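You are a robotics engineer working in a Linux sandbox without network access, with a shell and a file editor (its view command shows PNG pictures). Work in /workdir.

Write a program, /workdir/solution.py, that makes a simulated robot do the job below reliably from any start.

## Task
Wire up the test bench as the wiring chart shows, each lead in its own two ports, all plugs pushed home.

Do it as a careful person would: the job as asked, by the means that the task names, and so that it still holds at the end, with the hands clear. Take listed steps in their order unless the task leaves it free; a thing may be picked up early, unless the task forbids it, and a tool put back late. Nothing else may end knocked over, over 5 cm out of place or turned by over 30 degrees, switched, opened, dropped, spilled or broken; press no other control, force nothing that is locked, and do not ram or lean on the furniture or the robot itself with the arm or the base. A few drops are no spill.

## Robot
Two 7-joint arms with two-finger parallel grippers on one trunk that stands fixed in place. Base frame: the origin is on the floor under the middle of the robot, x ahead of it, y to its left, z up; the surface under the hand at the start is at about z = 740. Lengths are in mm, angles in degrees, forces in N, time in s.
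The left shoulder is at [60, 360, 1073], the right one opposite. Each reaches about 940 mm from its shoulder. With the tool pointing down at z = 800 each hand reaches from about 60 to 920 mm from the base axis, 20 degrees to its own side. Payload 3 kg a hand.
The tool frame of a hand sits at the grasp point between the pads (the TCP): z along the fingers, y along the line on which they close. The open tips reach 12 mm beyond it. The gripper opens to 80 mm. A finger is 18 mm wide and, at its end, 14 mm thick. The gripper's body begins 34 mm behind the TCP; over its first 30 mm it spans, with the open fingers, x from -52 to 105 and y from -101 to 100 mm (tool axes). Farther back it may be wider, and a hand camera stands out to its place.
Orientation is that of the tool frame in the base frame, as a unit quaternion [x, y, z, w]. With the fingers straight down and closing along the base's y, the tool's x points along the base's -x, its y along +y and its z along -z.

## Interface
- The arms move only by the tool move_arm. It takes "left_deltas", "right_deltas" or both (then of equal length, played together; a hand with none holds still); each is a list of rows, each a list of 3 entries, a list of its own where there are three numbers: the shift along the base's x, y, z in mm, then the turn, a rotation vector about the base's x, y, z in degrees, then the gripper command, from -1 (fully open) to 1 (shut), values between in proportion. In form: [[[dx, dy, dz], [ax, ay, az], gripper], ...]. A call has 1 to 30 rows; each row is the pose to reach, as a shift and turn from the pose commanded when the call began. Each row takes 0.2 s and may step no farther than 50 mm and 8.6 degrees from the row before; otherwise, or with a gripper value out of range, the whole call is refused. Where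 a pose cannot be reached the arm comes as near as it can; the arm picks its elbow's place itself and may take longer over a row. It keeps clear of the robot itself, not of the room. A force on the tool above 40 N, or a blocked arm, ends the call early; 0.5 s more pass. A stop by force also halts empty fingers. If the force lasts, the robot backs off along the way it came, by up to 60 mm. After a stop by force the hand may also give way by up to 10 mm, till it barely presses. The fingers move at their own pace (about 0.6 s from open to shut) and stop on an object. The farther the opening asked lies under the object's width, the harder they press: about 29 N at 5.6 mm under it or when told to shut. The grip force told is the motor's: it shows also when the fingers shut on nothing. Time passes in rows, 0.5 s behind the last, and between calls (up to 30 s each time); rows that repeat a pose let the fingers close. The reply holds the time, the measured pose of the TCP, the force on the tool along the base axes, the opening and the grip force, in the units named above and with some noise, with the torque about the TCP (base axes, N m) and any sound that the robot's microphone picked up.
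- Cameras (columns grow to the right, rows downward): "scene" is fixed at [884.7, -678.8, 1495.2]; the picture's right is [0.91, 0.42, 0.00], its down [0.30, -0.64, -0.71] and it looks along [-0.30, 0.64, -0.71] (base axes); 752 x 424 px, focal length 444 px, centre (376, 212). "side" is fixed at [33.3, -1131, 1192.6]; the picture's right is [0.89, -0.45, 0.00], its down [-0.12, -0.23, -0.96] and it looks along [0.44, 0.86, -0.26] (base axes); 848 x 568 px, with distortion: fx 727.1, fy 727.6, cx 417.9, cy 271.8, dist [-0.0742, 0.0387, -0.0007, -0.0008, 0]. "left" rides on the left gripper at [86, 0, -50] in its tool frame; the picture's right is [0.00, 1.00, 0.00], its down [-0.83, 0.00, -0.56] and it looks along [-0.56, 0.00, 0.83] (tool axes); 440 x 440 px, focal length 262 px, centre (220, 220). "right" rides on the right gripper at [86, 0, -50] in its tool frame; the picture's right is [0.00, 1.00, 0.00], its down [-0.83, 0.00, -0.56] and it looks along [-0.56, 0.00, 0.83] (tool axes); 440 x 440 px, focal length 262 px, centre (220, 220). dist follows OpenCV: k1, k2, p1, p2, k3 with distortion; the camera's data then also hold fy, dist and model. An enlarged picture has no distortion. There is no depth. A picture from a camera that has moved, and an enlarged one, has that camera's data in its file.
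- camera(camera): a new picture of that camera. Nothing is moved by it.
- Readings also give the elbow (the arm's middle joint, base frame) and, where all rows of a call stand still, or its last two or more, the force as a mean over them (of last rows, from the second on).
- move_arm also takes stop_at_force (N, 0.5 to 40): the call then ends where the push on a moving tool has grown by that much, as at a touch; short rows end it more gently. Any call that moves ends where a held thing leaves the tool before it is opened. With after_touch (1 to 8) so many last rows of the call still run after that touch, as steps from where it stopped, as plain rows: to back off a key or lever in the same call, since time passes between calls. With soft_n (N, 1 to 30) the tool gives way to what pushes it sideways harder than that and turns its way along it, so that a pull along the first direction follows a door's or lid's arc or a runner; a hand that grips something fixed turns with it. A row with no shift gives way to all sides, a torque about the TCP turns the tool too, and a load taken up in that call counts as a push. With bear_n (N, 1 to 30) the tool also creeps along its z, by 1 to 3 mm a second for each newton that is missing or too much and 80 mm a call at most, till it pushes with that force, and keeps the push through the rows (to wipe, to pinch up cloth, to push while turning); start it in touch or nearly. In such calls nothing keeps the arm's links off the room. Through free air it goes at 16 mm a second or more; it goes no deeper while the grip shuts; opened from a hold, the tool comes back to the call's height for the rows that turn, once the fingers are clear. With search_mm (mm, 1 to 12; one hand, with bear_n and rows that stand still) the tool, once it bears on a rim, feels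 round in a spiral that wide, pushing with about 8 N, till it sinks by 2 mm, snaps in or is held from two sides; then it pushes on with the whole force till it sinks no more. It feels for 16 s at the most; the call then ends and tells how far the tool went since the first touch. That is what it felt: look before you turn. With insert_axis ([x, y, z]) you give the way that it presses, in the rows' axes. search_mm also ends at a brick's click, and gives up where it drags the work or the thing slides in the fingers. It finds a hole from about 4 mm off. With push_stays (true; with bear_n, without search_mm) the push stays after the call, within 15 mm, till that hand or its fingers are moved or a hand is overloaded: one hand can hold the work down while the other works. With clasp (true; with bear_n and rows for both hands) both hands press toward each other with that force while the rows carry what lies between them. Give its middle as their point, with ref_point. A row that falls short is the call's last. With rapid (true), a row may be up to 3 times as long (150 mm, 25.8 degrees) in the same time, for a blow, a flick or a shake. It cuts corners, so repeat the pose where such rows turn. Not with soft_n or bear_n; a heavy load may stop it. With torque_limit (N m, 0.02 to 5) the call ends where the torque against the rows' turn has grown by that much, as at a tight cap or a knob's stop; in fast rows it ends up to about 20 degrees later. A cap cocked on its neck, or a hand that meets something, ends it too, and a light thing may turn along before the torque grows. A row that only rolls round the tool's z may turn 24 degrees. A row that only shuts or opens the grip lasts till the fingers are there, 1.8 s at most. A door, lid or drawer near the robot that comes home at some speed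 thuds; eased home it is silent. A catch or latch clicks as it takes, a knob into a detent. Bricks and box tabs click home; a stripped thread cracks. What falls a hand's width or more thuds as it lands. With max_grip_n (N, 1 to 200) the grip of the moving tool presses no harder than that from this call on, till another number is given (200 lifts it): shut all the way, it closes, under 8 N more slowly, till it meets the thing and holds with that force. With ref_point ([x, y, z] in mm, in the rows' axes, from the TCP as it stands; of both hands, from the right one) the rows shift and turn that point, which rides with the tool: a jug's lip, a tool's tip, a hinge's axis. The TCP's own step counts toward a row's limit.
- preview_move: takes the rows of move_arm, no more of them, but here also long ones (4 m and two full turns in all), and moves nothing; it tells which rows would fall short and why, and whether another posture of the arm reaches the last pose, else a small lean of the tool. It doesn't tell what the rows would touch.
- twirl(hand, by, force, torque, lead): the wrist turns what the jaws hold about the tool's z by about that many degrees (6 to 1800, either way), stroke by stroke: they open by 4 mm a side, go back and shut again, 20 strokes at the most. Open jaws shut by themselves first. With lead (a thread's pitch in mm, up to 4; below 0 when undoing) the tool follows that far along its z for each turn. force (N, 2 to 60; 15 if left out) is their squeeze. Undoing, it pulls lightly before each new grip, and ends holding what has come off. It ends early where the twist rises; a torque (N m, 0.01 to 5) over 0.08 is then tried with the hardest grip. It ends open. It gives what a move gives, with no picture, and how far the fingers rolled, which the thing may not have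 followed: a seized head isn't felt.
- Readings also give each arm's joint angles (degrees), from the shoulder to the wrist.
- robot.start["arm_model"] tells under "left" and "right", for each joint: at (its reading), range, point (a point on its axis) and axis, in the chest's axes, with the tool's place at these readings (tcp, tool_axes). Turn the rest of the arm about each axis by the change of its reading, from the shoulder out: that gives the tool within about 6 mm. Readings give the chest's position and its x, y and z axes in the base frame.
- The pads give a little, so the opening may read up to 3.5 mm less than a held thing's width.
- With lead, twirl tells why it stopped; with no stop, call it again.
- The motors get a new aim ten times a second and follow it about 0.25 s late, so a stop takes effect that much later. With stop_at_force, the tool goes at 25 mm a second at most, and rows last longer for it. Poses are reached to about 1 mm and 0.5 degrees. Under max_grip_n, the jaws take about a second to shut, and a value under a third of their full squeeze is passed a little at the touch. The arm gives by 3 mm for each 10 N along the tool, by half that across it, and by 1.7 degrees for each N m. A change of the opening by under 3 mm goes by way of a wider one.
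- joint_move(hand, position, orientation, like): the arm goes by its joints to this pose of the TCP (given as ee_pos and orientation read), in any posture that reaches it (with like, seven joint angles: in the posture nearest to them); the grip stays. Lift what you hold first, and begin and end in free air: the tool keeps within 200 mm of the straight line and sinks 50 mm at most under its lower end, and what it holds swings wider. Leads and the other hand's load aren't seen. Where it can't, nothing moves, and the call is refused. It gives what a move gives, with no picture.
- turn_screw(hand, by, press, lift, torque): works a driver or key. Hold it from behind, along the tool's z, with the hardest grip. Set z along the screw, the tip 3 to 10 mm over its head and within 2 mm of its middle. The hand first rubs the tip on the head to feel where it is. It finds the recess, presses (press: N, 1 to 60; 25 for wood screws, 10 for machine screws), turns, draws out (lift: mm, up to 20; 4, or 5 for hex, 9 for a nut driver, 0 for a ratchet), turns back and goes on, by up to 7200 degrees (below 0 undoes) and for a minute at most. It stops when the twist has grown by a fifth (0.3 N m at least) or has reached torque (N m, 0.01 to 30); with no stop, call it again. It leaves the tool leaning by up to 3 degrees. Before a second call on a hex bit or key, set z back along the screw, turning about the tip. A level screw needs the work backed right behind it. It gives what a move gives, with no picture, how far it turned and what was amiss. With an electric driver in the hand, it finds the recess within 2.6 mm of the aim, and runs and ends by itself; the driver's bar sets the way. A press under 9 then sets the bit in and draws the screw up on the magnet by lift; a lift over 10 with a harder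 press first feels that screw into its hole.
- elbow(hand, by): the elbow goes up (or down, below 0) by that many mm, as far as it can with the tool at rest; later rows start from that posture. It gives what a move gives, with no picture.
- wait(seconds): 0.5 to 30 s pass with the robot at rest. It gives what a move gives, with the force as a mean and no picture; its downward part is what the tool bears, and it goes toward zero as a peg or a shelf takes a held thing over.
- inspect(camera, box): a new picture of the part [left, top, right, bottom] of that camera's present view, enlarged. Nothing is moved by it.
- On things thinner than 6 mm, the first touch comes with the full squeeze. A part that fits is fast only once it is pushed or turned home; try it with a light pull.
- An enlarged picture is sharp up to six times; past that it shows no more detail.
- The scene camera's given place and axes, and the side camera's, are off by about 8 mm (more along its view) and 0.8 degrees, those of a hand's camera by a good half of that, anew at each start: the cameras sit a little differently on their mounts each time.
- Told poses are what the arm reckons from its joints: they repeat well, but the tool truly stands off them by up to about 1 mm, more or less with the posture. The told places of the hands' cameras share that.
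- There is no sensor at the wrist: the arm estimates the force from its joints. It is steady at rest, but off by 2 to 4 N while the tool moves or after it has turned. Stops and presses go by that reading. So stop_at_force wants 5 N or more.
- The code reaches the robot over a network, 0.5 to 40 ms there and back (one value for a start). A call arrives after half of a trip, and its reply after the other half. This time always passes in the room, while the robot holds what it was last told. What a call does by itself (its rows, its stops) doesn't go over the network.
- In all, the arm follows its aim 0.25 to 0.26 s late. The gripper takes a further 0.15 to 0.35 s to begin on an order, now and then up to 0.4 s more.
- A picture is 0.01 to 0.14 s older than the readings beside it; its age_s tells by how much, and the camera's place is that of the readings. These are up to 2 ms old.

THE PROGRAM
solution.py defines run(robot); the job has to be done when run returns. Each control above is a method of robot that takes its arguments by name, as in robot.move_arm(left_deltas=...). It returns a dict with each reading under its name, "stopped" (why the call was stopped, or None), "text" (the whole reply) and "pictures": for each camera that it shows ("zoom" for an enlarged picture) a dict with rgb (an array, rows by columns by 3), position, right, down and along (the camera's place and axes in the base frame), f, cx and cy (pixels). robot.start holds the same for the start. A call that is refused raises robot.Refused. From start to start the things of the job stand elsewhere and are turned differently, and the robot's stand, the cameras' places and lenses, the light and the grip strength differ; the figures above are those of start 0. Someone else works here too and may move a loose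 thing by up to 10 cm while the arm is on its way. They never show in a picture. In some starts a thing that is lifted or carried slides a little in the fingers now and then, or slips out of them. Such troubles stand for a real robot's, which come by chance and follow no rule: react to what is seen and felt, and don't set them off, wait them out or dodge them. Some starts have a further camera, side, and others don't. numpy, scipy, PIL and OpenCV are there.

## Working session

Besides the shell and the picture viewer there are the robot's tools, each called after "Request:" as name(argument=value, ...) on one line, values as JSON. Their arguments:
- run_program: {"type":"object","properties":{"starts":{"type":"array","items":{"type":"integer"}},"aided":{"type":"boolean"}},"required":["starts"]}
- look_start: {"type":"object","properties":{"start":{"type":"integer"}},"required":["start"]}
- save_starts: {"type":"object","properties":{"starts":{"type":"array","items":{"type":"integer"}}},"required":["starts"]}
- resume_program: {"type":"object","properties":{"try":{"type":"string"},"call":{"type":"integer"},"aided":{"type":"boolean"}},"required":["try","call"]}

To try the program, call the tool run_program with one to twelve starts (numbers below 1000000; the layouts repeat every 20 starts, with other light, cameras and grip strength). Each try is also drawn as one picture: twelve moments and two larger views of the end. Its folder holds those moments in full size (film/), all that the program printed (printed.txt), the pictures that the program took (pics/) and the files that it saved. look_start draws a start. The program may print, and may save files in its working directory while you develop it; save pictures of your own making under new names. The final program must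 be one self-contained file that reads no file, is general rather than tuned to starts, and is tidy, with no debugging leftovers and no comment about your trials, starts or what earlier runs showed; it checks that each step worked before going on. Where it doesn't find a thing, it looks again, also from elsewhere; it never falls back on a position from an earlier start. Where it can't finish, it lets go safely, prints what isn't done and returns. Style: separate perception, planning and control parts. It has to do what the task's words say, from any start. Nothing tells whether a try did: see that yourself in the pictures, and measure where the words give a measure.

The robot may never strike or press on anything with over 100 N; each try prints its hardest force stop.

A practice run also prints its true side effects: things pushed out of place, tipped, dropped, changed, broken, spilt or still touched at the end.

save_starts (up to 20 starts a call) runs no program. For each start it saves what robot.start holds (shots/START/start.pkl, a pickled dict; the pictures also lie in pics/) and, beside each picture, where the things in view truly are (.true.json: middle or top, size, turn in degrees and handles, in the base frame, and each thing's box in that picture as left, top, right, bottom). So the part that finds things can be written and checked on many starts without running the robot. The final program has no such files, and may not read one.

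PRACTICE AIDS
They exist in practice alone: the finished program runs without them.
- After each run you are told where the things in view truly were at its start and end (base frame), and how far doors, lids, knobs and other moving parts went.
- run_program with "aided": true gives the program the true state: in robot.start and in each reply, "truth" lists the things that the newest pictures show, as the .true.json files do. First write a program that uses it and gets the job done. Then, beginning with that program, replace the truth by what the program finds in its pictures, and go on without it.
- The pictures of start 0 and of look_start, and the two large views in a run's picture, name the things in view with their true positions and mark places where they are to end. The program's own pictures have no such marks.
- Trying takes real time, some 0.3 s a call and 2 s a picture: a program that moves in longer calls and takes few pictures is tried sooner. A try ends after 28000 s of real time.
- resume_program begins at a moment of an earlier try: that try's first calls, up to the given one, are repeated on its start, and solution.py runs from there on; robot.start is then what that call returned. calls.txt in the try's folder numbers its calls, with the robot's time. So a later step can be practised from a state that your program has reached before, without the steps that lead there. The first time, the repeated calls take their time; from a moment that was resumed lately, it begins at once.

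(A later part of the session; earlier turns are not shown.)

```bash
cd /workdir && ls && wc -l parts/*.py debug.py && cat build.sh && cat parts/a_base.py parts/b_calib.py
```

```text
__pycache__
ba0.py
build.sh
cal0.pkl
calF.pkl
data.py
debug.py
dev.py
g1.py
g2.py
g3.py
g4.py
g5.py
g6.py
gauge.pkl
helpers.py
kin.py
mont.py
mounts.pkl
parts
pics
plane.pkl
rows.pkl
runs
shots
showlog.py
solution.py
start0
t1.py
t10.py
t11.py
t12.py
t13.py
t2.py
t3.py
t4.py
t5.py
t6.py
t7.py
t8.py
t9.py
t_cal.py
truth.pkl
v
   98 parts/a_base.py
   81 parts/b_calib.py
  167 parts/c_bench.py
  218 parts/d_plugs.py
   47 parts/e_chart.py
  318 parts/f_plan.py
  143 parts/g_control.py
  278 parts/h_job.py
   66 debug.py
 1416 total
#!/bin/sh
cd /workdir; cat parts/*.py > solution.py; [ "$1" = final ] || cat debug.py >> solution.py; python3 -m py_compile solution.py && wc -l solution.py
"""Wires the test bench as its chart shows.

Perception: each hand camera is calibrated on its own finger pads, then finds the devices, the
chart and the plugs. Planning: picks the next plug and a grasp that clears the bench. Control:
grasps, carries and presses each plug home, and checks every step.
Lengths are in mm, angles in degrees, all in the base frame unless named otherwise.
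"""
import functools
import itertools
import re
from dataclasses import dataclass

import cv2
import numpy as np
from scipy import ndimage, signal
from scipy.optimize import least_squares, linear_sum_assignment, minimize
from scipy.spatial import cKDTree
from scipy.spatial.transform import Rotation

# ----------------------------------------------------------------------------------------------
# Geometry
# ----------------------------------------------------------------------------------------------

TABLE = 740.0
UP = np.array([0.0, 0.0, 1.0])
CAMERA_AT = np.array([86.0, 0.0, -50.0])
CAMERA_AXES = np.array([[0.0, 1.0, 0.0], [-0.8269, 0.0, -0.5623], [-0.5623, 0.0, 0.8269]]).T


def vec(*values):
    return np.array(values, float)


def turn(axis, degrees):
    return Rotation.from_euler(axis, degrees, degrees=True).as_matrix()


def heading(yaw):
    return vec(np.cos(np.radians(yaw)), np.sin(np.radians(yaw)), 0.0)


def wrap(degrees):
    return (degrees + 180.0) % 360.0 - 180.0


def tool_axes(yaw=0.0, tilt=0.0, flipped=False):
    """Fingers down, leaning forward by tilt; flipped puts the camera on the far side."""
    down = np.diag([1.0, -1.0, -1.0] if flipped else [-1.0, 1.0, -1.0])
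    return turn("z", yaw) @ turn("y", -tilt) @ down


def corners(low, high):
    return np.array(list(itertools.product(*zip(low, high))), float)


@dataclass
class View:
    """A picture, its camera's pose, and the pose and opening of the hand that took it."""
    rgb: np.ndarray
    f: float
    centre: np.ndarray
    eye: np.ndarray
    axes: np.ndarray
    tcp: np.ndarray
    tool: np.ndarray
    width: float

    def project(self, points):
        local = (np.asarray(points, float) - self.eye) @ self.axes
        return self.centre + self.f * local[..., :2] / np.maximum(local[..., 2:], 1.0)

    def sample(self, points, image=None):
        """Values of the picture (or of an image of its size) at a grid of points; 0 outside."""
        image = self.rgb if image is None else image
        pixels = self.project(points).astype(np.float32)
        return cv2.remap(image, pixels, None, cv2.INTER_LINEAR)


def make_view(picture, width, mount=np.zeros(6), shift=np.zeros(3)):
    """Corrects the told camera pose by the mount's error (tool mm, camera degrees)."""
    told = np.array([picture["right"], picture["down"], picture["along"]], float).T
    tool = Rotation.from_matrix(told @ CAMERA_AXES.T).as_matrix()
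    tcp = np.array(picture["position"], float) - tool @ CAMERA_AT - shift
    axes = tool @ CAMERA_AXES @ Rotation.from_rotvec(mount[3:6], degrees=True).as_matrix()
    return View(np.ascontiguousarray(picture["rgb"]), picture["f"],
                vec(picture["cx"], picture["cy"]) - 0.5, tcp + tool @ (CAMERA_AT + mount[:3]),
                axes, tcp, tool, width)


def pick(image, pixels):
    """Bilinear values of a one-channel image at pixel positions of any shape."""
    return ndimage.map_coordinates(image, [pixels[..., 1], pixels[..., 0]], order=1, mode="nearest")


def correlate(image, kernel):
    """The kernel's answer at each place where it lies wholly inside the image."""
    return signal.fftconvolve(image, kernel[::-1, ::-1].astype(np.float32), mode="valid")


# ----------------------------------------------------------------------------------------------
# Perception: a hand camera's place on its mount, from the outlines of the black finger pads
# ----------------------------------------------------------------------------------------------

# Each edge of a pad: its two ends (y counted from the pad's face) and its outward direction.
PAD_EDGES = np.array([
    [[-8.42, 2.5, -5.63], [-8.42, 7.0, -5.75], [-0.6, 0.0, -0.8]],
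    [[8.42, 2.5, 9.97], [8.42, 8.0, 10.09], [0.6, 0.0, 0.8]],
    [[8.77, 9.44, -3.27], [8.73, 9.43, 8.73], [0.0, 1.0, 0.0]],
    [[-6.47, 8.02, -5.92], [6.98, 8.05, -5.88], [0.0, 1.0, 0.0]]])
PAD_RANGE = 95.0


def pad_outline(width, count):
    """Points on the pads' edges, with each edge's direction and outward side (tool frame)."""
    points, along, outward = [], [], []
    for side, (first, last, out) in itertools.product((-1, 1), PAD_EDGES):
        mirror = vec(1, side, 1)
        points += list((np.linspace(first, last, count) + vec(0, width / 2, 0)) * mirror)
        along += [(last - first) * mirror] * count
        outward += [out * mirror] * count
    return np.array(points), np.array(along), np.array(outward)


def project_tool(picture, points, mount):
    axes = CAMERA_AXES @ Rotation.from_rotvec(mount[3:6], degrees=True).as_matrix()
    local = (points - CAMERA_AT - mount[:3]) @ axes
    return vec(picture["cx"], picture["cy"]) - 0.5 + picture["f"] * local[..., :2] / local[..., 2:]


def smooth_grey(picture):
    return cv2.GaussianBlur(picture["rgb"].astype(np.float32).mean(2), (0, 0), 0.8)


def rough_mount(shots):
    """The camera shift, on a grid, that puts the pads' outline on dark-to-bright steps."""
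    steps = np.arange(-22.5, 22.6, 1.5)
    shifts = np.array(list(itertools.product(steps, steps[6:-6], steps)))[:, None]
    score = -(shifts[:, 0] ** 2).sum(1) / 2500
    for picture, width in shots:
        points, _, outward = pad_outline(width, 3)
        level = np.log(smooth_grey(picture) + 10)
        inner, outer = (pick(level, project_tool(picture, points + gap * outward - shifts, np.zeros(6)))
                        for gap in (-1.4, 1.4))
        score += np.clip(outer - inner, -0.5, 0.5).mean(1) - 0.3 * inner.mean(1)
    return np.r_[shifts[score.argmax(), 0], 0, 0, 0]


def find_pad_edges(picture, width, mount, reach):
    """Outline points with the pixels where their edges truly lie, and the edges' normals."""
    points, along, outward = pad_outline(width, 10)
    pixels = project_tool(picture, points, mount)
    tangent = project_tool(picture, points + 0.01 * along, mount) - pixels
    normal = tangent[:, ::-1] * vec(-1, 1) / np.linalg.norm(tangent, axis=1)[:, None]
    normal *= np.sign(((project_tool(picture, points + outward, mount) - pixels) * normal).sum(1))[:, None]
    span = reach * picture["f"] / PAD_RANGE + 1
    offsets = np.arange(-span, span, 0.1)
    profile = pick(smooth_grey(picture), pixels[:, None] + offsets[:, None] * normal[:, None])
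    slope = ndimage.gaussian_filter1d(profile, 10, axis=1, order=1, mode="nearest")
    best = slope.argmax(1)
    seen = ((slope.max(1) > 0.24) & (best > 2) & (best < len(offsets) - 3)
            & (pixels > 3).all(1) & (pixels < picture["rgb"].shape[0] - 4).all(1))
    return points[seen], (pixels + offsets[best, None] * normal)[seen], normal[seen]


def fit_mount(shots):
    """The mount's error from (picture, opening) pairs, or None if the pads don't fit."""
    def misfit(state, edges):
        return np.concatenate([
            (((project_tool(picture, points, state) - pixels) * normal).sum(1) - state[6])
            * PAD_RANGE / picture["f"] for (picture, _), (points, pixels, normal) in zip(shots, edges)])

    state = np.r_[rough_mount(shots), 0.3]
    spread = vec(6, 4, 6, 0.3, 0.3, 0.3, 1)
    for reach in (2.0, 1.2, 0.8):
        edges = [find_pad_edges(picture, width, state, reach) for picture, width in shots]
        state = least_squares(lambda s: np.r_[misfit(s, edges) / 0.1, s / spread], state, loss="soft_l1").x
    fitting = (np.abs(misfit(state, edges)) < 0.2).sum()
    return state[:6] if fitting > 48 * len(shots) else None
```

```bash
cd /workdir && cat parts/c_bench.py parts/d_plugs.py
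```

```text
# ----------------------------------------------------------------------------------------------
# Perception: the devices
# ----------------------------------------------------------------------------------------------

# A device's frame has its origin under the middle of its front, x into it, y left, z as the base.
# A face is its plane ("front", or the height of a top), its extent and its paint, back to front:
# ("rect", colour, y, half width, from, to) or ("disc", colour, y, middle, radius).
DARK, GREY, LIGHT, MAT = (35, 35, 35), (65, 68, 68), (195, 195, 185), (100, 135, 113)
RED, BLUE, YELLOW = (170, 50, 42), (55, 85, 165), (205, 175, 50)


def socket(colour, inner, y):
    return [("disc", colour, y, 770, 7.5), ("disc", inner, y, 770, 4.6), ("disc", DARK, y, 770, 2.3)]


def usb_socket(y):
    return [("rect", (120, 125, 120), y, 7.5, 765.2, 772.8), ("rect", DARK, y, 6.3, 766.4, 771.6),
            ("rect", (110, 115, 110), y, 1.6, 780.5, 787.5)]


def phone(colour, y):
    return [("rect", colour, y, 30, 0, 130), ("rect", DARK, y, 27.3, 3, 127),
            ("rect", (230, 230, 220), y, 18.7, 49, 92), ("rect", (160, 160, 155), y, 11, 57, 84)]


@dataclass
class Device:
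    name: str
    hand: str
    row_y: float
    plane: object
    extent: tuple
    paint: list
    solids: list
    ports: list


DEVICES = [
    Device("supply", "left", 300, "front", (42, 750, 858),
           [("rect", LIGHT, 0, 47, 740, 862), ("rect", (45, 70, 50), 0, 35, 833, 854),
            ("disc", GREY, 32, 817, 8), ("disc", GREY, -32, 817, 8)]
           + socket(DARK, LIGHT, 20) + socket(RED, LIGHT, -20),
           [((0, -48, 740), (140, 48, 863)), ((-13, -41, 811), (0, 41, 829))],
           [("supply -", "banana", (0, 20, 770)), ("supply +", "banana", (0, -20, 770))]),
    Device("tester", "left", 120, "front", (82, 752, 780),
           [("rect", GREY, 0, 88, 740, 797)] + socket(DARK, (90, 92, 92), 68)
           + socket(RED, (90, 92, 92), 30) + socket(BLUE, (90, 92, 92), -30)
           + socket(YELLOW, (90, 92, 92), -68),
           [((0, -89, 740), (90, 89, 798)), ((35, -60, 798), (82, 60, 809))],
           [("tester IN-", "banana", (0, 68, 770)), ("tester IN+", "banana", (0, 30, 770)),
            ("tester LO", "banana", (0, -30, 770)), ("tester HI", "banana", (0, -68, 770))]),
    Device("meter", "left", -50, 772.0, (39, -13, 142),
           [("rect", YELLOW, 0, 40, -14, 143), ("rect", BLUE, 0, 34.5, -9.5, 138),
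            ("rect", (175, 185, 160), 0, 28, 98, 130), ("disc", GREY, 0, 61, 20.5),
            ("disc", (115, 160, 215), 16, 11, 8.5), ("disc", YELLOW, -16, 11, 8.5),
            ("disc", DARK, 16, 11, 2.3), ("disc", DARK, -16, 11, 2.3)],
           [((-18, -42, 740), (145, 42, 772.5)), ((39, -22, 772), (83, 22, 788))],
           [("meter COM", "banana", (11, 16, 772)), ("meter V", "banana", (11, -16, 772))]),
    Device("charger", "right", -190, "front", (55, 756, 790),
           [("rect", (45, 50, 48), 0, 59, 740, 793)] + usb_socket(38) + usb_socket(0) + usb_socket(-38),
           [((0, -60, 740), (70, 60, 795))],
           [("charger 1", "usb-a", (0, 38, 769)), ("charger 2", "usb-a", (0, 0, 769)),
            ("charger 3", "usb-a", (0, -38, 769))]),
    Device("phones", "right", -390, 773.5, (100, 0, 100),
           [("rect", (160, 158, 148), 0, 105, -10, 140)] + phone((200, 145, 160), 70)
           + phone((50, 130, 135), 0) + phone((195, 175, 100), -70),
           [((0, -107, 740), (145, 107, 777))],
           [("phone A", "usb-c", (0, 70, 769)), ("phone B", "usb-c", (0, 0, 769)),
            ("phone C", "usb-c", (0, -70, 769))])]


@dataclass
class Frame:
    """A place on the table and a turn about the vertical."""
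    origin: np.ndarray
    yaw: float

    def to_base(self, points):
        return np.asarray(points, float) @ turn("z", self.yaw).T + self.origin

    def to_local(self, points):
        return (np.asarray(points, float) - self.origin) @ turn("z", self.yaw)


def fill_hull(image, pixels, value=1):
    hull = cv2.convexHull(np.round(np.clip(pixels, -4000, 4000) * 16).astype(np.int32))
    cv2.fillConvexPoly(image, hull, value, shift=4)


def open_area(view):
    """1 where the picture shows the room, 0 where it shows the hand."""
    area = np.ones(view.rgb.shape[:2], np.float32)
    half = view.width / 2
    pieces = [corners((-52, -104, -55), (24, 104, -32))]
    for side in (-1, 1):
        pad = corners((-10, half - 1, -5), (10.5, half + 16, 13.5))
        stem = np.r_[corners((-11, half + 6, -6), (12, half + 18, -2)),
                     corners((-16, half + 12, -36), (16, half + 42, -30))]
        pieces += [pad * vec(1, side, 1), stem * vec(1, side, 1)]
    for piece in pieces:
        fill_hull(area, view.project(piece @ view.tool.T + view.tcp), 0)
    return area


def face_grid(device, step, margin=(0, 0)):
    """Points that cover a device's face (device frame), with their two coordinates in it."""
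    half, low, high = device.extent
    across, along = np.meshgrid(np.arange(-half - margin[1] * step, half + margin[1] * step + 1e-6, step),
                                np.arange(low - margin[0] * step, high + margin[0] * step + 1e-6, step))
    if device.plane == "front":
        return np.stack([0 * across, across, along], -1), across, along
    return np.stack([along, across, 0 * across + device.plane], -1), across, along


def face_template(device, step):
    _, across, along = face_grid(device, step)
    canvas = np.zeros(across.shape + (3,), np.float32)
    for shape, colour, y, *size in device.paint:
        if shape == "rect":
            inside = np.minimum(size[0] - np.abs(across - y), np.minimum(along - size[1], size[2] - along))
        else:
            inside = size[1] - np.hypot(across - y, along - size[0])
        canvas += np.clip(inside / step + 0.5, 0, 1)[..., None] * (colour - canvas)
    return canvas


def band_pass(image, valid, step):
    def blur(sigma):
        weight = cv2.GaussianBlur(valid, (0, 0), sigma)[..., None]
        return cv2.GaussianBlur(image * valid[..., None], (0, 0), sigma) / np.maximum(weight, 1e-3)
    return ((blur(1.2) - blur(9.0 / step)) * valid[..., None]).astype(np.float32)


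def match_device(view, device, guess, reach, step):
    """(score, frame) of the best match of a device's face within reach (x, y) of a guess."""
    margin = np.round(vec(*reach) / step).astype(int)
    points = guess.to_base(face_grid(device, step, margin)[0])
    valid = (view.sample(points, open_area(view)) > 0.99).astype(np.float32)
    seen = band_pass(view.sample(points).astype(np.float32), valid, step)
    template = face_template(device, step)
    template = band_pass(template, np.ones(template.shape[:2], np.float32), step)
    energy = cv2.matchTemplate((seen ** 2).sum(2), np.ones(template.shape[:2], np.float32), cv2.TM_CCORR)
    score = (cv2.matchTemplate(seen, template, cv2.TM_CCORR)
             / np.sqrt((np.maximum(energy, 0) + template.size) * (template ** 2).sum()))
    peak = np.array(np.unravel_index(score.argmax(), score.shape))
    along, across = (peak - margin) * step
    port = np.mean([place for _, _, place in device.ports], axis=0)
    if device.plane != "front":
        return float(score.max()), Frame(guess.to_base((along, across, 0)), guess.yaw)
    ray = guess.to_base(port + (0, across, along)) - view.eye
    found = view.eye + ray * (port[2] - view.eye[2]) / ray[2]
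    return float(score.max()), Frame(guess.origin + found - guess.to_base(port), guess.yaw)


def find_row(view):
    """The frame of the row of devices, from the meter's face; None if that isn't in view."""
    meter = next(device for device in DEVICES if device.name == "meter")
    ahead = view.eye + view.axes[:, 2] * (meter.plane - view.eye[2]) / view.axes[2, 2]
    matches = [match_device(view, meter, Frame(ahead * vec(1, 1, 0), yaw), (300, 340), 2.0)
               for yaw in range(-12, 13, 3)]
    score, frame = max(matches, key=lambda match: match[0])
    matches = [match_device(view, meter, Frame(frame.origin, frame.yaw + change), (12, 12), 1.0)
               for change in np.arange(-2, 2.1, 0.5)]
    score, frame = max(matches, key=lambda match: match[0])
    return Frame(frame.to_base((0, -meter.row_y, 0)), frame.yaw) if score > 0.55 else None


# ----------------------------------------------------------------------------------------------
# Perception: leads and plugs
# ----------------------------------------------------------------------------------------------

@dataclass
class Shape:
    """A plug: its body, the metal ahead of it, the relief behind it, and the opening it is held at."""
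    length: float
    width: float
    height: float
    metal: float
    relief: float
    held: float
    round: bool = False


SHAPES = {"banana": Shape(26.0, 11.0, 11.0, 13.0, 9.5, 9.7, True),
          "usb-a": Shape(26.0, 16.0, 8.0, 9.0, 8.0, 15.0),
          "usb-c": Shape(22.0, 12.4, 6.6, 6.3, 8.0, 11.2)}
CABLE = 3.6

# How a lead differs from the mat: log red/green, log blue/green and log green.
TINTS = {"black": (0.25, 0.12, -0.88), "red": (1.33, 0.0, -0.76), "blue": (-0.17, 0.64, -0.34),
         "yellow": (0.43, -1.0, 0.26), "white": (0.28, 0.08, 0.44), "green": (-0.42, -0.48, -0.1),
         "orange": (0.9, -0.62, -0.14)}
COLOURS = list(TINTS)
KINDS = {colour: ("banana", "banana") if colour in COLOURS[:4] else ("usb-a", "usb-c") for colour in COLOURS}


@dataclass(eq=False)
class Plug:
    """A plug on the table: the middle of its body and the way it points."""
    colour: str
    kind: str
    centre: np.ndarray
    yaw: float
    score: float = 0.0
    area: float = 0.0

    @property
    def shape(self):
        return SHAPES[self.kind]

    def outline(self):
        """Points along the plug, from its tip to the end of its relief."""
        half = self.shape.length / 2
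        return self.centre + np.linspace(half + self.shape.metal, -half - self.shape.relief, 9)[:, None] * heading(self.yaw)


class TopMap:
    """A picture laid flat on a level, with how much of each lead's colour every cell has."""

    def __init__(self, view, low, high, step, level, hidden=()):
        self.view, self.low, self.step, self.level = view, vec(*low[:2]), step, level
        x, y = np.meshgrid(np.arange(low[0], high[0], step), np.arange(low[1], high[1], step), indexing="ij")
        self.points = np.stack([x, y, 0 * x + level], -1)
        area = open_area(view)
        for solid in hidden:
            fill_hull(area, view.project(solid), 0)
        self.valid = view.sample(self.points, area) > 0.99
        self.rgb = view.sample(self.points)
        ratio = np.log((self.rgb + 8.0) / (self._background() + 8.0))
        weights = vec(1.0, 1.0, 0.55)
        seen = np.stack([ratio[..., 0] - ratio[..., 1], ratio[..., 2] - ratio[..., 1], ratio[..., 1]], -1) * weights
        tints = np.array(list(TINTS.values())) * weights
        amount = np.clip(seen @ tints.T / (tints ** 2).sum(1), 0, 1.45)
        misfit = amount ** 2 * (tints ** 2).sum(1) - 2 * amount * (seen @ tints.T)
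        best = misfit.argmin(-1)
        self.share = {colour: (np.minimum(amount[..., k], 1) * (best == k) * self.valid).astype(np.float32)
                      for k, colour in enumerate(COLOURS)}

    def _background(self):
        stride = max(1, int(round(2.0 / self.step)))
        nearest = ndimage.distance_transform_edt(~self.valid[::stride, ::stride], return_indices=True)[1]
        small = self.rgb[::stride, ::stride][tuple(nearest)]
        if self.valid.any():
            small[~self.valid[::stride, ::stride]] = np.median(self.rgb[self.valid], axis=0)
        small = cv2.GaussianBlur(cv2.medianBlur(np.ascontiguousarray(small), 31), (0, 0), 2)
        return cv2.resize(small, self.rgb.shape[1::-1], interpolation=cv2.INTER_LINEAR).astype(np.float32)

    def cell(self, points):
        """(column, row) where the camera sees these points on the map."""
        ray = np.asarray(points, float) - self.view.eye
        flat = self.view.eye[:2] + ray[..., :2] * (self.level - self.view.eye[2]) / ray[..., 2:]
        return ((flat - self.low) / self.step)[..., ::-1]

    def restrict(self, inside):
        self.valid &= inside
        for share in self.share.values():
            share *= inside

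    def shows(self, points, margin):
        """Whether the map shows each of these places and the margin round it."""
        seen = ndimage.minimum_filter(self.valid, int(2 * margin / self.step) + 1, mode="constant")
        return ndimage.map_coordinates(seen, ((points[:, :2] - self.low) / self.step).T, order=0)

    def lead_points(self):
        """The square mm that show a lead, and each one's colour."""
        stride = int(round(1.0 / self.step))
        shares = np.array([self.share[colour][::stride, ::stride] for colour in COLOURS])
        labels = ndimage.label(shares.max(0) > 0.5)[0]
        lead = (labels > 0) & (np.bincount(labels.ravel())[labels] > 25)
        return self.points[::stride, ::stride][lead], shares.argmax(0)[lead]


@functools.lru_cache(None)
def plug_filter(kind, yaw):
    """On a 1 mm map, answers 1 to a body with a cable behind it and nothing beside or ahead of it."""
    x, y = np.mgrid[-34:35, -34:35]
    ahead, side = heading(yaw), heading(yaw + 90)
    along, across = x * ahead[0] + y * ahead[1], np.abs(x * side[0] + y * side[1])
    half, wide = SHAPES[kind].length / 2, SHAPES[kind].width / 2
    zones = [(0.4, (np.abs(along) < half - 1) & (across < wide - 3)),
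             (0.4, (np.abs(along) < half - 1) & (across >= wide - 3) & (across < wide - 0.5)),
             (0.2, (along < -half - 2) & (along > -half - 18) & (across < 2)),
             (-0.4, (np.abs(along) < half) & (across > wide + 1.5) & (across < wide + 5)),
             (-0.3, (along > half + 5) & (along < half + 18) & (across < wide)),
             (-0.3, (along < -half - 5) & (along > -half - 18) & (across > 4.5) & (across < wide + 2))]
    return sum(weight * zone / zone.sum() for weight, zone in zones).astype(np.float32)


def plug_solids(kind):
    """Corner points of a plug's body, relief and first length of cable (plug frame)."""
    shape = SHAPES[kind]
    angles = np.radians(np.arange(0, 360, 22.5))

    def ring(x, diameter):
        return np.c_[0 * angles + x, diameter / 2 * np.cos(angles), diameter / 2 * np.sin(angles)]
    half = vec(shape.length, shape.width, shape.height) / 2
    body = np.r_[ring(half[0], shape.width), ring(-half[0], shape.width)] if shape.round else corners(-half, half)
    end = -half[0] - shape.relief
    return [body, np.r_[ring(-half[0], min(8.0, shape.height - 1)), ring(end, 5.0)],
            np.r_[ring(end, CABLE), ring(end - 4, CABLE)]]


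def cut_out(image, cell, reach):
    """The square of an image round a (column, row) cell, 0 beyond the image."""
    shift = np.float32([[1, 0, reach - cell[0]], [0, 1, reach - cell[1]]])
    return cv2.warpAffine(image.astype(np.float32), shift, (2 * reach + 1,) * 2, flags=cv2.INTER_NEAREST)


def fit_outline(top, plug, reach, turns):
    """Shifts and turns a plug until its silhouette covers its colour, and scores the overlap."""
    size, slack = int(40 / top.step), int(reach / top.step)
    anchor = np.round(top.cell(plug.centre)).astype(int)
    share, valid = (cut_out(image, anchor, size + slack) for image in (top.share[plug.colour], top.valid))
    evidence, results = (share - 0.45) * valid, []
    for yaw in plug.yaw + np.asarray(turns, float):
        mask, lit = np.zeros((2, 2 * size + 1, 2 * size + 1), np.uint8)
        for solid in plug_solids(plug.kind):
            cells = top.cell(Frame(plug.centre, yaw).to_base(solid)) - anchor + size
            fill_hull(mask, cells)
            fill_hull(lit, cells[solid[:, 2] > -0.1])
        gain = correlate(evidence, lit) + correlate(np.maximum(evidence, 0), mask - lit * mask)
        gain = cv2.GaussianBlur(gain, (0, 0), 0.7 / top.step)
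        results.append((gain.max(), yaw, np.unravel_index(gain.argmax(), gain.shape), mask))
    gain, yaw, (row, column), mask = max(results, key=lambda result: result[0])
    share, valid = (image[row:row + len(mask), column:column + len(mask)] for image in (share, valid))
    near, far = (cv2.dilate(mask, np.ones((int(gap / top.step) | 1,) * 2, np.uint8)) for gap in (3, 11))
    rim = (far - near) * valid
    score = (share * mask).sum() / max((valid * mask).sum(), 0.8 * mask.sum()) - (share * rim).sum() / max(rim.sum(), 1)
    scale = (plug.centre[2] - top.view.eye[2]) / (top.level - top.view.eye[2])
    offset = (vec(row, column) - slack) * top.step * scale
    return Plug(plug.colour, plug.kind, plug.centre + np.r_[offset, 0], wrap(yaw), float(score),
                float(gain) * top.step ** 2)


def thick_spots(share):
    """Cells of a 1 mm map where a colour is as thick as a plug and not much longer."""
    solid = cv2.GaussianBlur(share, (0, 0), 3.0)
    labels = ndimage.label(solid > 0.58 * max(solid.max(), 0.7))[0]
    for k, (rows, columns) in enumerate(ndimage.find_objects(labels)):
        if np.hypot(rows.stop - rows.start, columns.stop - columns.start) > 80:
            solid[ndimage.binary_dilation(labels == k + 1, iterations=3)] = 0
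    peaks = np.argwhere((solid == ndimage.maximum_filter(solid, 15)) & (solid > 0.45))
    return sorted(peaks, key=lambda peak: -solid[tuple(peak)])[:8]


def find_plugs(top, colour, kinds):
    """The loose plugs of one colour that a map shows, best first, one for each of kinds at most."""
    shrink = int(round(1.0 / top.step))
    share = top.share[colour][::shrink, ::shrink]
    yaws = range(0, 360, 15)
    spots = []
    for row, column in thick_spots(share):
        patch, fits = cut_out(share, (column, row), 44), {}
        for kind in set(kinds):
            answer = np.array([correlate(patch, plug_filter(kind, yaw)) for yaw in yaws])
            k, *place = np.unravel_index(answer.argmax(), answer.shape)
            centre = np.r_[top.low + vec(row, column) + place - 10, TABLE + SHAPES[kind].height / 2]
            fits[kind] = fit_outline(top, Plug(colour, kind, centre, yaws[k]), 5, np.arange(-12, 13, 2))
            fits[kind].score = (fits[kind].score + float(answer.max())) / 2
        spots.append((max(fits.values(), key=lambda plug: plug.area), fits))
    kept = []
    for plug, fits in sorted(spots, key=lambda spot: -spot[0].score):
        if plug.score > 0.45 and not any(overlap(plug, other) for other, _ in kept):
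            kept.append((plug, fits))
    kept = kept[:len(kinds)]
    order = max(itertools.permutations(kinds, len(kept)),
                key=lambda order: sum(fits[kind].area for kind, (_, fits) in zip(order, kept)))
    return [fits[kind] for kind, (_, fits) in zip(order, kept)]


def overlap(plug, other):
    along, across, _ = Frame(other.centre, other.yaw).to_local(plug.centre)
    return abs(along) < 24 and abs(across) < 9


def merge_plugs(plugs, kinds):
    """At most one plug for each of kinds; of two alike, the one seen first counts."""
    left, kept = list(kinds), []
    for plug in plugs:
        if plug.kind in left:
            left.remove(plug.kind)
            kept.append(plug)
    return kept
```

```bash
cd /workdir && cat parts/e_chart.py parts/f_plan.py
```

```text
# ----------------------------------------------------------------------------------------------
# Perception: the wiring chart
# ----------------------------------------------------------------------------------------------

# The card leans back and shows one dot for each port, in the ports' order, with its lead below.
CHART_LEAN, CHART_DOT_HEIGHT = 30.0, 182.0
CHART_DOTS = vec(183.5, 153.5, 113, 85.5, 55.5, 30, -7, -36.5, -72, -93.5, -114.5, -148.5, -169.5, -190.5)
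CHART_INKS = {"black": (0.2, 0.2, 0.22), "red": (0.87, 0.24, 0.25), "blue": (0.26, 0.43, 0.84),
              "yellow": (0.98, 0.87, 0.27), "white": (1.05, 1.06, 1.12), "green": (0.29, 0.62, 0.36),
              "orange": (0.97, 0.55, 0.25)}


def chart_points(across, up):
    across, up = np.broadcast_arrays(across, up)
    return np.stack([up * np.sin(np.radians(CHART_LEAN)), across, TABLE + 1 + up * np.cos(np.radians(CHART_LEAN))], -1)


def find_chart(view, guess, reach, step, turns):
    """The chart's frame near a guess, from its row of black dots; None if they don't show."""
    level = np.log(view.rgb.max(2).astype(np.float32) + 10)
    probes = chart_points(CHART_DOTS[:, None] + vec(0, -9.5, 9.5, 0), CHART_DOT_HEIGHT + vec(0, -4, -4, 7.5))
    shifts = np.array(list(itertools.product(*(np.arange(-r, r + 1e-6, step) for r in reach))))
    best = (0.25, None)
    for yaw in guess.yaw + np.asarray(turns, float):
        points = Frame(guess.origin, yaw).to_base(probes).reshape(-1, 3) + shifts[:, None]
        values = np.concatenate([view.sample(part, level) for part in np.array_split(points, 4)]).reshape(len(shifts), -1, 4)
        depth = np.minimum(values[..., 1:3].min(-1), values[..., 3] + 0.3) - values[..., 0]
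        score = np.minimum(depth, 1.5).mean(1) - 0.7 * depth.std(1)
        if score.max() > best[0]:
            best = (score.max(), Frame(guess.origin + shifts[score.argmax()], yaw))
    return best[1]


def read_chart(view, chart):
    """The lead's colour for each port, or None if the lines don't pair up clearly."""
    def colours(offset):
        points = chart_points(CHART_DOTS[:, None] + offset, np.linspace(142, 162, 11))
        return np.median(view.sample(chart.to_base(points)), axis=1) + 1.0
    inks = np.array([colours(offset) for offset in (-1.5, 0, 1.5)]) / np.maximum(colours(-10.5), colours(10.5))
    slots = [(colour, kind) for colour in COLOURS for kind in KINDS[colour]]
    kinds = [kind for device in DEVICES for _, kind, _ in device.ports]
    misfit = np.linalg.norm(inks[:, :, None] - np.array([CHART_INKS[colour] for colour, _ in slots]), axis=3).min(0)
    misfit += 9 * (np.array(kinds)[:, None] != np.array([kind for _, kind in slots]))
    ports, chosen = linear_sum_assignment(misfit)
    return [slots[k][0] for k in chosen] if misfit[ports, chosen].max() < 0.42 else None


# ----------------------------------------------------------------------------------------------
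# Planning
# ----------------------------------------------------------------------------------------------

FINGER_HALF, FINGER_TIP, FINGER_THICK = 9.0, 12.4, 14.3
STANDOFF = 7.0
UPRIGHT_PLUG = np.array([[0.0, 0.0, -1.0], [0.0, -1.0, 0.0], [-1.0, 0.0, 0.0]])


@dataclass(eq=False)
class Port:
    """A socket's mouth, and the axes (ahead, left, up) of a plug that sits in it."""
    name: str
    kind: str
    hand: str
    place: np.ndarray
    axes: np.ndarray
    colour: str
    filled: bool = False
    failures: int = 0

    @property
    def upright(self):
        return self.axes[2, 0] < -0.5

    def plug_box(self, cable=0.0):
        shape = SHAPES[self.kind]
        half = vec(0, shape.width, shape.height) / 2
        return Box(self.place, self.axes, -half - (shape.length + shape.relief + cable, 0, 0), half)


@dataclass
class Box:
    origin: np.ndarray
    axes: np.ndarray
    low: np.ndarray
    high: np.ndarray

    def distance(self, points):
        local = (points - self.origin) @ self.axes
        outside = np.maximum(self.low - local, local - self.high)
        return np.linalg.norm(np.maximum(outside, 0), axis=-1) + np.minimum(outside.max(-1), 0)

    def corners(self, margin=0.0):
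        return corners(self.low - margin, self.high + margin) @ self.axes.T + self.origin


class Bench:
    """What is known of the bench: the devices, the ports, the chart and the loose plugs."""

    def __init__(self, row, frames, chart, colours):
        self.row, self.frames = row, frames
        self.fixed = [Box(frames[device.name].origin, turn("z", row.yaw), vec(*low), vec(*high))
                      for device in DEVICES for low, high in device.solids]
        self.chart = Box(chart.origin + TABLE * UP, turn("z", chart.yaw) @ turn("y", CHART_LEAN),
                         vec(-8, -220, 0), vec(40, 220, 310))
        places = [(device, *port) for device in DEVICES for port in device.ports]
        self.ports = [Port(name, kind, device.hand, frames[device.name].to_base(place),
                           turn("z", row.yaw) @ (np.eye(3) if device.plane != place[2] else UPRIGHT_PLUG), colour)
                      for (device, name, kind, place), colour in zip(places, colours)]
        self.loose = []
        self.clutter = np.zeros((0, 3))
        self.clutter_colour = np.zeros(0, int)

    def open_ports(self):
        return [port for port in self.ports if not port.filled]

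    def loose_kinds(self, colour):
        return tuple(port.kind for port in self.open_ports() if port.colour == colour)

    def solids(self):
        return self.fixed + [self.chart] + [port.plug_box(6) for port in self.ports if port.filled]

    def hidden(self):
        """Corner points of what must not be taken for a loose plug."""
        return ([box.corners(1.0) for box in self.fixed]
                + [port.plug_box().corners(3.0) for port in self.ports if port.filled])

    def depth(self, point):
        """How far a point lies in front of the devices."""
        return -self.row.to_local(point)[..., 0]


@dataclass
class Grasp:
    """How a plug sits in the hand.

    posture: the arm's posture; tilt: the fingers' forward lean; lead: from the TCP to the body's
    front; floor: from the fingertips to the table; gap: between each open finger and the body;
    skew: the fingers' turn from the plug as it lies, which closing takes out.
    """
    kind: str
    posture: str
    tilt: float
    lead: float
    floor: float = 1.0
    gap: float = 6.0
    skew: float = 0.0

    @property
    def opening(self):
        return SHAPES[self.kind].width + 2 * self.gap

    def pose(self, front, axes):
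        """The TCP and the tool's axes for a plug with its body's front and its axes there."""
        lean = np.radians(self.tilt)
        height = self.floor + FINGER_HALF * np.sin(lean) + FINGER_TIP * np.cos(lean) - SHAPES[self.kind].height / 2
        return front + axes @ vec(-self.lead, 0, height), axes @ tool_axes(0, self.tilt, self.posture != "plain")

    def pick_pose(self, plug):
        held = plug.centre + (plug.shape.length / 2 - self.lead) * heading(plug.yaw)
        return self.pose(held + self.lead * heading(plug.yaw + self.skew), turn("z", plug.yaw + self.skew))

    def port_pose(self, port, back=0.0):
        return self.pose(port.place - back * port.axes[:, 0], port.axes)


def box_points(low, high, step):
    """Points on the faces of a box."""
    lines = [np.linspace(a, b, max(2, int(np.ceil((b - a) / step)) + 1)) for a, b in zip(low, high)]
    points = np.array(list(itertools.product(*lines)))
    return points[((points == low) | (points == high)).any(1)]


@functools.lru_cache(None)
def hand_points(opening):
    """Points on the fingers and on the rest of the hand (tool frame)."""
    half = opening / 2
    finger = [box_points((-FINGER_HALF, half, -5), (FINGER_HALF, half + FINGER_THICK, FINGER_TIP), 6)]
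    for part in np.linspace(0.15, 1, 6):
        finger.append(box_points((-9 - 4 * part, half + 8 + 8 * part, -5 - 29 * part),
                                 (9 + 4 * part, half + 17 + 20 * part, -4 - 29 * part), 7))
    finger = np.concatenate(finger)
    body = [box_points((-21, -101, -60), (21, 101, -34), 9), box_points((-29, -101, -100), (29, 101, -66), 15),
            box_points((-52, -16, -81), (-25, 16, -45), 9), box_points((-44, -44, -240), (44, 44, -105), 22)]
    camera = vec((28, -95), (72, -67), (95, -50.5), (108, -70), (87, -84), (28, -102))
    for (a, b), y in itertools.product(zip(camera[:-1], camera[1:]), (-13, 0, 13)):
        body.append(np.insert(np.linspace(a, b, 5), 1, y, axis=1))
    return np.r_[finger, finger * vec(1, -1, 1)], np.concatenate(body)


def clearance(bench, poses, opening):
    """The least room that the hand has to spare at these poses; below 0 it comes too near."""
    least = np.inf
    for points, margin, floor in zip(hand_points(opening), (2.5, 5.0), (-1.0, 8.0)):
        placed = np.concatenate([points @ axes.T + tcp for tcp, axes in poses])
        middle, spread = placed.mean(0), np.linalg.norm(np.ptp(placed, axis=0))
        if placed[:, 2].min() < TABLE + floor:
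            return placed[:, 2].min() - TABLE - floor
        for box in bench.solids():
            if box.distance(middle) < spread:
                least = min(least, box.distance(placed).min() - margin)
    return least


def raised(pose, *heights):
    return [(pose[0] + height * UP, pose[1]) for height in heights]


def crowding(bench, plug, grasp):
    """Square mm of other leads under the fingers, between them, and of other plugs under the hand."""
    tcp, axes = grasp.pick_pose(plug)
    along, across, _ = Frame(plug.centre, plug.yaw).to_local(bench.clutter).T
    own = ((bench.clutter_colour == COLOURS.index(plug.colour)) & (np.abs(along) < 45)
           & (np.abs(across) < plug.shape.width / 2 + 2.5))
    own |= (np.abs(across) < plug.shape.width / 2 + 2) & (along > -plug.shape.length / 2 - 2) & (
        along < plug.shape.length / 2 + plug.shape.metal + 3) & np.isin(
            bench.clutter_colour, [COLOURS.index("white"), COLOURS.index("black")]) & (np.abs(along) > plug.shape.length / 2 - 2)
    along, across, _ = Frame(tcp, plug.yaw + grasp.skew).to_local(bench.clutter[~own]).T
    level = np.abs(along - 2.4 * np.sin(2 * np.radians(grasp.tilt))) < FINGER_HALF + 1.5
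    beside = np.abs(across) - grasp.opening / 2
    under = level & (beside > -1) & (beside < FINGER_THICK + 1)
    between = level & (beside <= -1)
    on_top = level & (np.abs(across) < plug.shape.width / 2)
    count = under.sum() + between.sum() if grasp.floor < CABLE else 0.15 * under.sum() + on_top.sum()
    fingers, body = (points @ axes.T + tcp for points in hand_points(grasp.opening))
    low = np.r_[fingers, body]
    low = low[low[:, 2] < TABLE + 15]
    for other in bench.loose:
        if other is not plug and np.linalg.norm(other.centre - tcp) < 150:
            count += 150 * (cKDTree(other.outline()[:, :2]).query(low[:, :2])[0].min() < other.shape.width / 2 + 3)
    return float(count)


def holds_for(bench, port):
    """The ways to hold a plug that leave the hand clear at this port, plainest first."""
    if port.upright:
        ways = [("rolling", 45, 19.0)]
    else:
        ways = [("plain", 0, 13.5), ("plain", 10, 14.5), ("plain", 20, 16.0)]
        ways += [("leaning", 40, 18.5), ("leaning", 45, 19.0)] if port.hand == "left" else []
    holds = [Grasp(port.kind, *way) for way in ways]
    holds = [hold for hold in holds if clearance(bench, approach(bench, port, hold) + [hold.port_pose(port)],
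                                                 SHAPES[port.kind].width + 6) > 0]
    return [hold for hold in holds if hold.posture == holds[0].posture]


def approach(bench, port, grasp):
    """The last poses of a held plug's way, from above its port down to the port's axis."""
    before = grasp.port_pose(port, SHAPES[port.kind].metal + STANDOFF + 13)
    return raised(before, 25 if port.upright else 38, 0)


def carry_path(bench, port, grasp, start):
    """From the pick to the port's axis: up, well clear of the devices, along them, and down."""
    ahead = heading(bench.row.yaw)
    above, before = approach(bench, port, grasp)
    height = TABLE + 125 if port.upright else above[0][2]

    def clear_of_row(point):
        return point * vec(1, 1, 0) - max(0, 100 - bench.depth(point)) * ahead + height * UP
    path = [(start[0] + 20 * UP - 5 * ahead, start[1]), (clear_of_row(start[0]), start[1])]
    if port.upright:
        level = turn("z", bench.row.yaw) @ tool_axes(0, grasp.tilt, True)
        path += [(clear_of_row(above[0]), level @ turn("z", -roll)) for roll in (0, 60, 120)]
    return path + [(clear_of_row(above[0]), above[1]), above, before]


def best_grasp(bench, plug, grasps, effort):
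    """(cost, grasp) of the cheapest grasp whose way down is clear, or None."""
    clear = {}
    ranked = sorted(((effort(grasp), k) for k, grasp in enumerate(grasps)))
    best = None
    for cost, k in ranked:
        grasp = grasps[k]
        if best and cost >= best[0]:
            break
        key = (grasp.tilt, grasp.lead, grasp.skew, grasp.gap)
        if key not in clear:
            clear[key] = clearance(bench, raised(grasp.pick_pose(plug), 0, 15, 30, 50, 75), grasp.opening) > 0
        if clear[key]:
            cost += crowding(bench, plug, grasp)
            if best is None or cost < best[0]:
                best = (cost, grasp)
    return best


def plugging_grasp(bench, plug, holds):
    """The best grasp that takes a plug straight to its port."""
    askew = wrap(plug.yaw - bench.row.yaw)
    limit = 100 if holds and holds[0].posture == "plain" else 45
    grasps = [Grasp(plug.kind, hold.posture, hold.tilt, hold.lead + more, 1.0, gap, -np.sign(askew) * skew)
              for hold in holds for more in (0, 3) for gap in (6, 3.5) for skew in (0, 8, 16)
              if abs(askew) - skew < limit]
    nominal = {hold.tilt: hold.lead for hold in holds}
    return best_grasp(bench, plug, grasps, lambda grasp: (
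        0.1 * abs(grasp.tilt - holds[0].tilt) + 0.4 * abs(grasp.skew) + grasp.lead - nominal[grasp.tilt] + 6 - grasp.gap))


def shifting_grasp(bench, plug):
    """The best grasp for only moving a plug to a better place."""
    askew = wrap(plug.yaw - bench.row.yaw)
    grasps = [Grasp(plug.kind, "plain", tilt, lead, floor, gap, skew)
              for tilt in (0, 20) for lead in (5, 13, 21, 29) for floor in (1.0, CABLE + 0.7) for gap in (6, 3.5)
              for skew in (0, 15, -15, -30 * np.sign(askew), -45 * np.sign(askew)) + ((180,) if abs(askew) > 100 else ())
              if abs(wrap(askew + skew)) < 115]
    return best_grasp(bench, plug, grasps, lambda grasp: (
        0.1 * grasp.tilt + 0.5 * (abs(grasp.skew) % 180) + 0.8 * abs(grasp.lead - 13) + 3 * grasp.floor - grasp.gap))


def in_the_way(bench, port, plug):
    """Whether a plug in this port would keep the fingers from that loose plug."""
    along, across, _ = Frame(port.place, bench.row.yaw).to_local(plug.centre)
    return -along < (60 if port.upright else 85) and abs(across) < 42


def free_spot(bench, plug, goal):
    """The roomiest place near a plug to lay it down, pointing at the devices."""
    here = bench.row.to_local(plug.centre)
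    spots = bench.row.to_base([(-depth, here[1] + shift, here[2]) for depth in range(110, 211, 10)
                               for shift in range(-130, 131, 10)])
    along, across, _ = Frame(plug.centre, plug.yaw).to_local(bench.clutter).T
    own = (bench.clutter_colour == COLOURS.index(plug.colour)) & (along > -110) & (along < 30) & (np.abs(across) < 12 - 0.25 * along)
    others = cKDTree(np.r_[bench.clutter[~own, :2], [[0.0, 0.0]]])
    room = np.min([others.query((spots + step * heading(bench.row.yaw))[:, :2])[0] for step in (-15, 0, 15)], axis=0)
    ends = [port.place for port in bench.ports if port.filled and port.colour == plug.colour]
    cost = (-np.minimum(room, 38) + 0.06 * np.linalg.norm(spots - plug.centre, axis=1)
            + 0.05 * np.linalg.norm(spots - goal, axis=1)
            + sum(np.maximum(np.linalg.norm(spots - end, axis=1) - 250, 0) for end in ends)
            + np.maximum(np.abs(bench.row.to_local(spots)[:, 1] + 70) - 410, 0))
    return spots[cost.argmin()]


@dataclass
class Step:
    """The next thing to do with a plug: put it in its port, or first move it aside."""
    port: Port
    plug: Plug
    posture: str
    shift: bool


CROWDED = 22.0


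def next_step(bench, ports, hand, posture):
    """The cheapest step toward one of these ports, for a robot now using that hand and posture."""
    options = []
    for port in ports:
        holds = holds_for(bench, port)
        for plug in bench.loose:
            if (plug.colour, plug.kind) != (port.colour, port.kind) or not holds:
                continue
            blockers = [other for other in bench.loose if other is not plug and in_the_way(bench, port, other)]
            grasp = plugging_grasp(bench, plug, holds)
            offset = bench.row.to_local(plug.centre)[1] - bench.row.to_local(port.place)[1]
            cost = (0.03 * abs(offset) + 0.04 * bench.depth(plug.centre) + 12 * port.upright + 15 * port.failures
                    + 25 * (port.hand != hand) + 6 * (port.hand == hand and holds[0].posture != posture))
            if grasp is None or grasp[0] > CROWDED:
                options.append((cost + 100, Step(port, plug, "plain", True)))
            elif blockers and port.failures < 3:
                target = next(other for other in bench.open_ports() if other.colour == blockers[0].colour)
                options.append((cost + 120, Step(target, blockers[0], "plain", True)))
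            else:
                options.append((cost + 0.5 * grasp[0], Step(port, plug, holds[0].posture, False)))
    return min(options, key=lambda option: option[0])[1] if options else None
```

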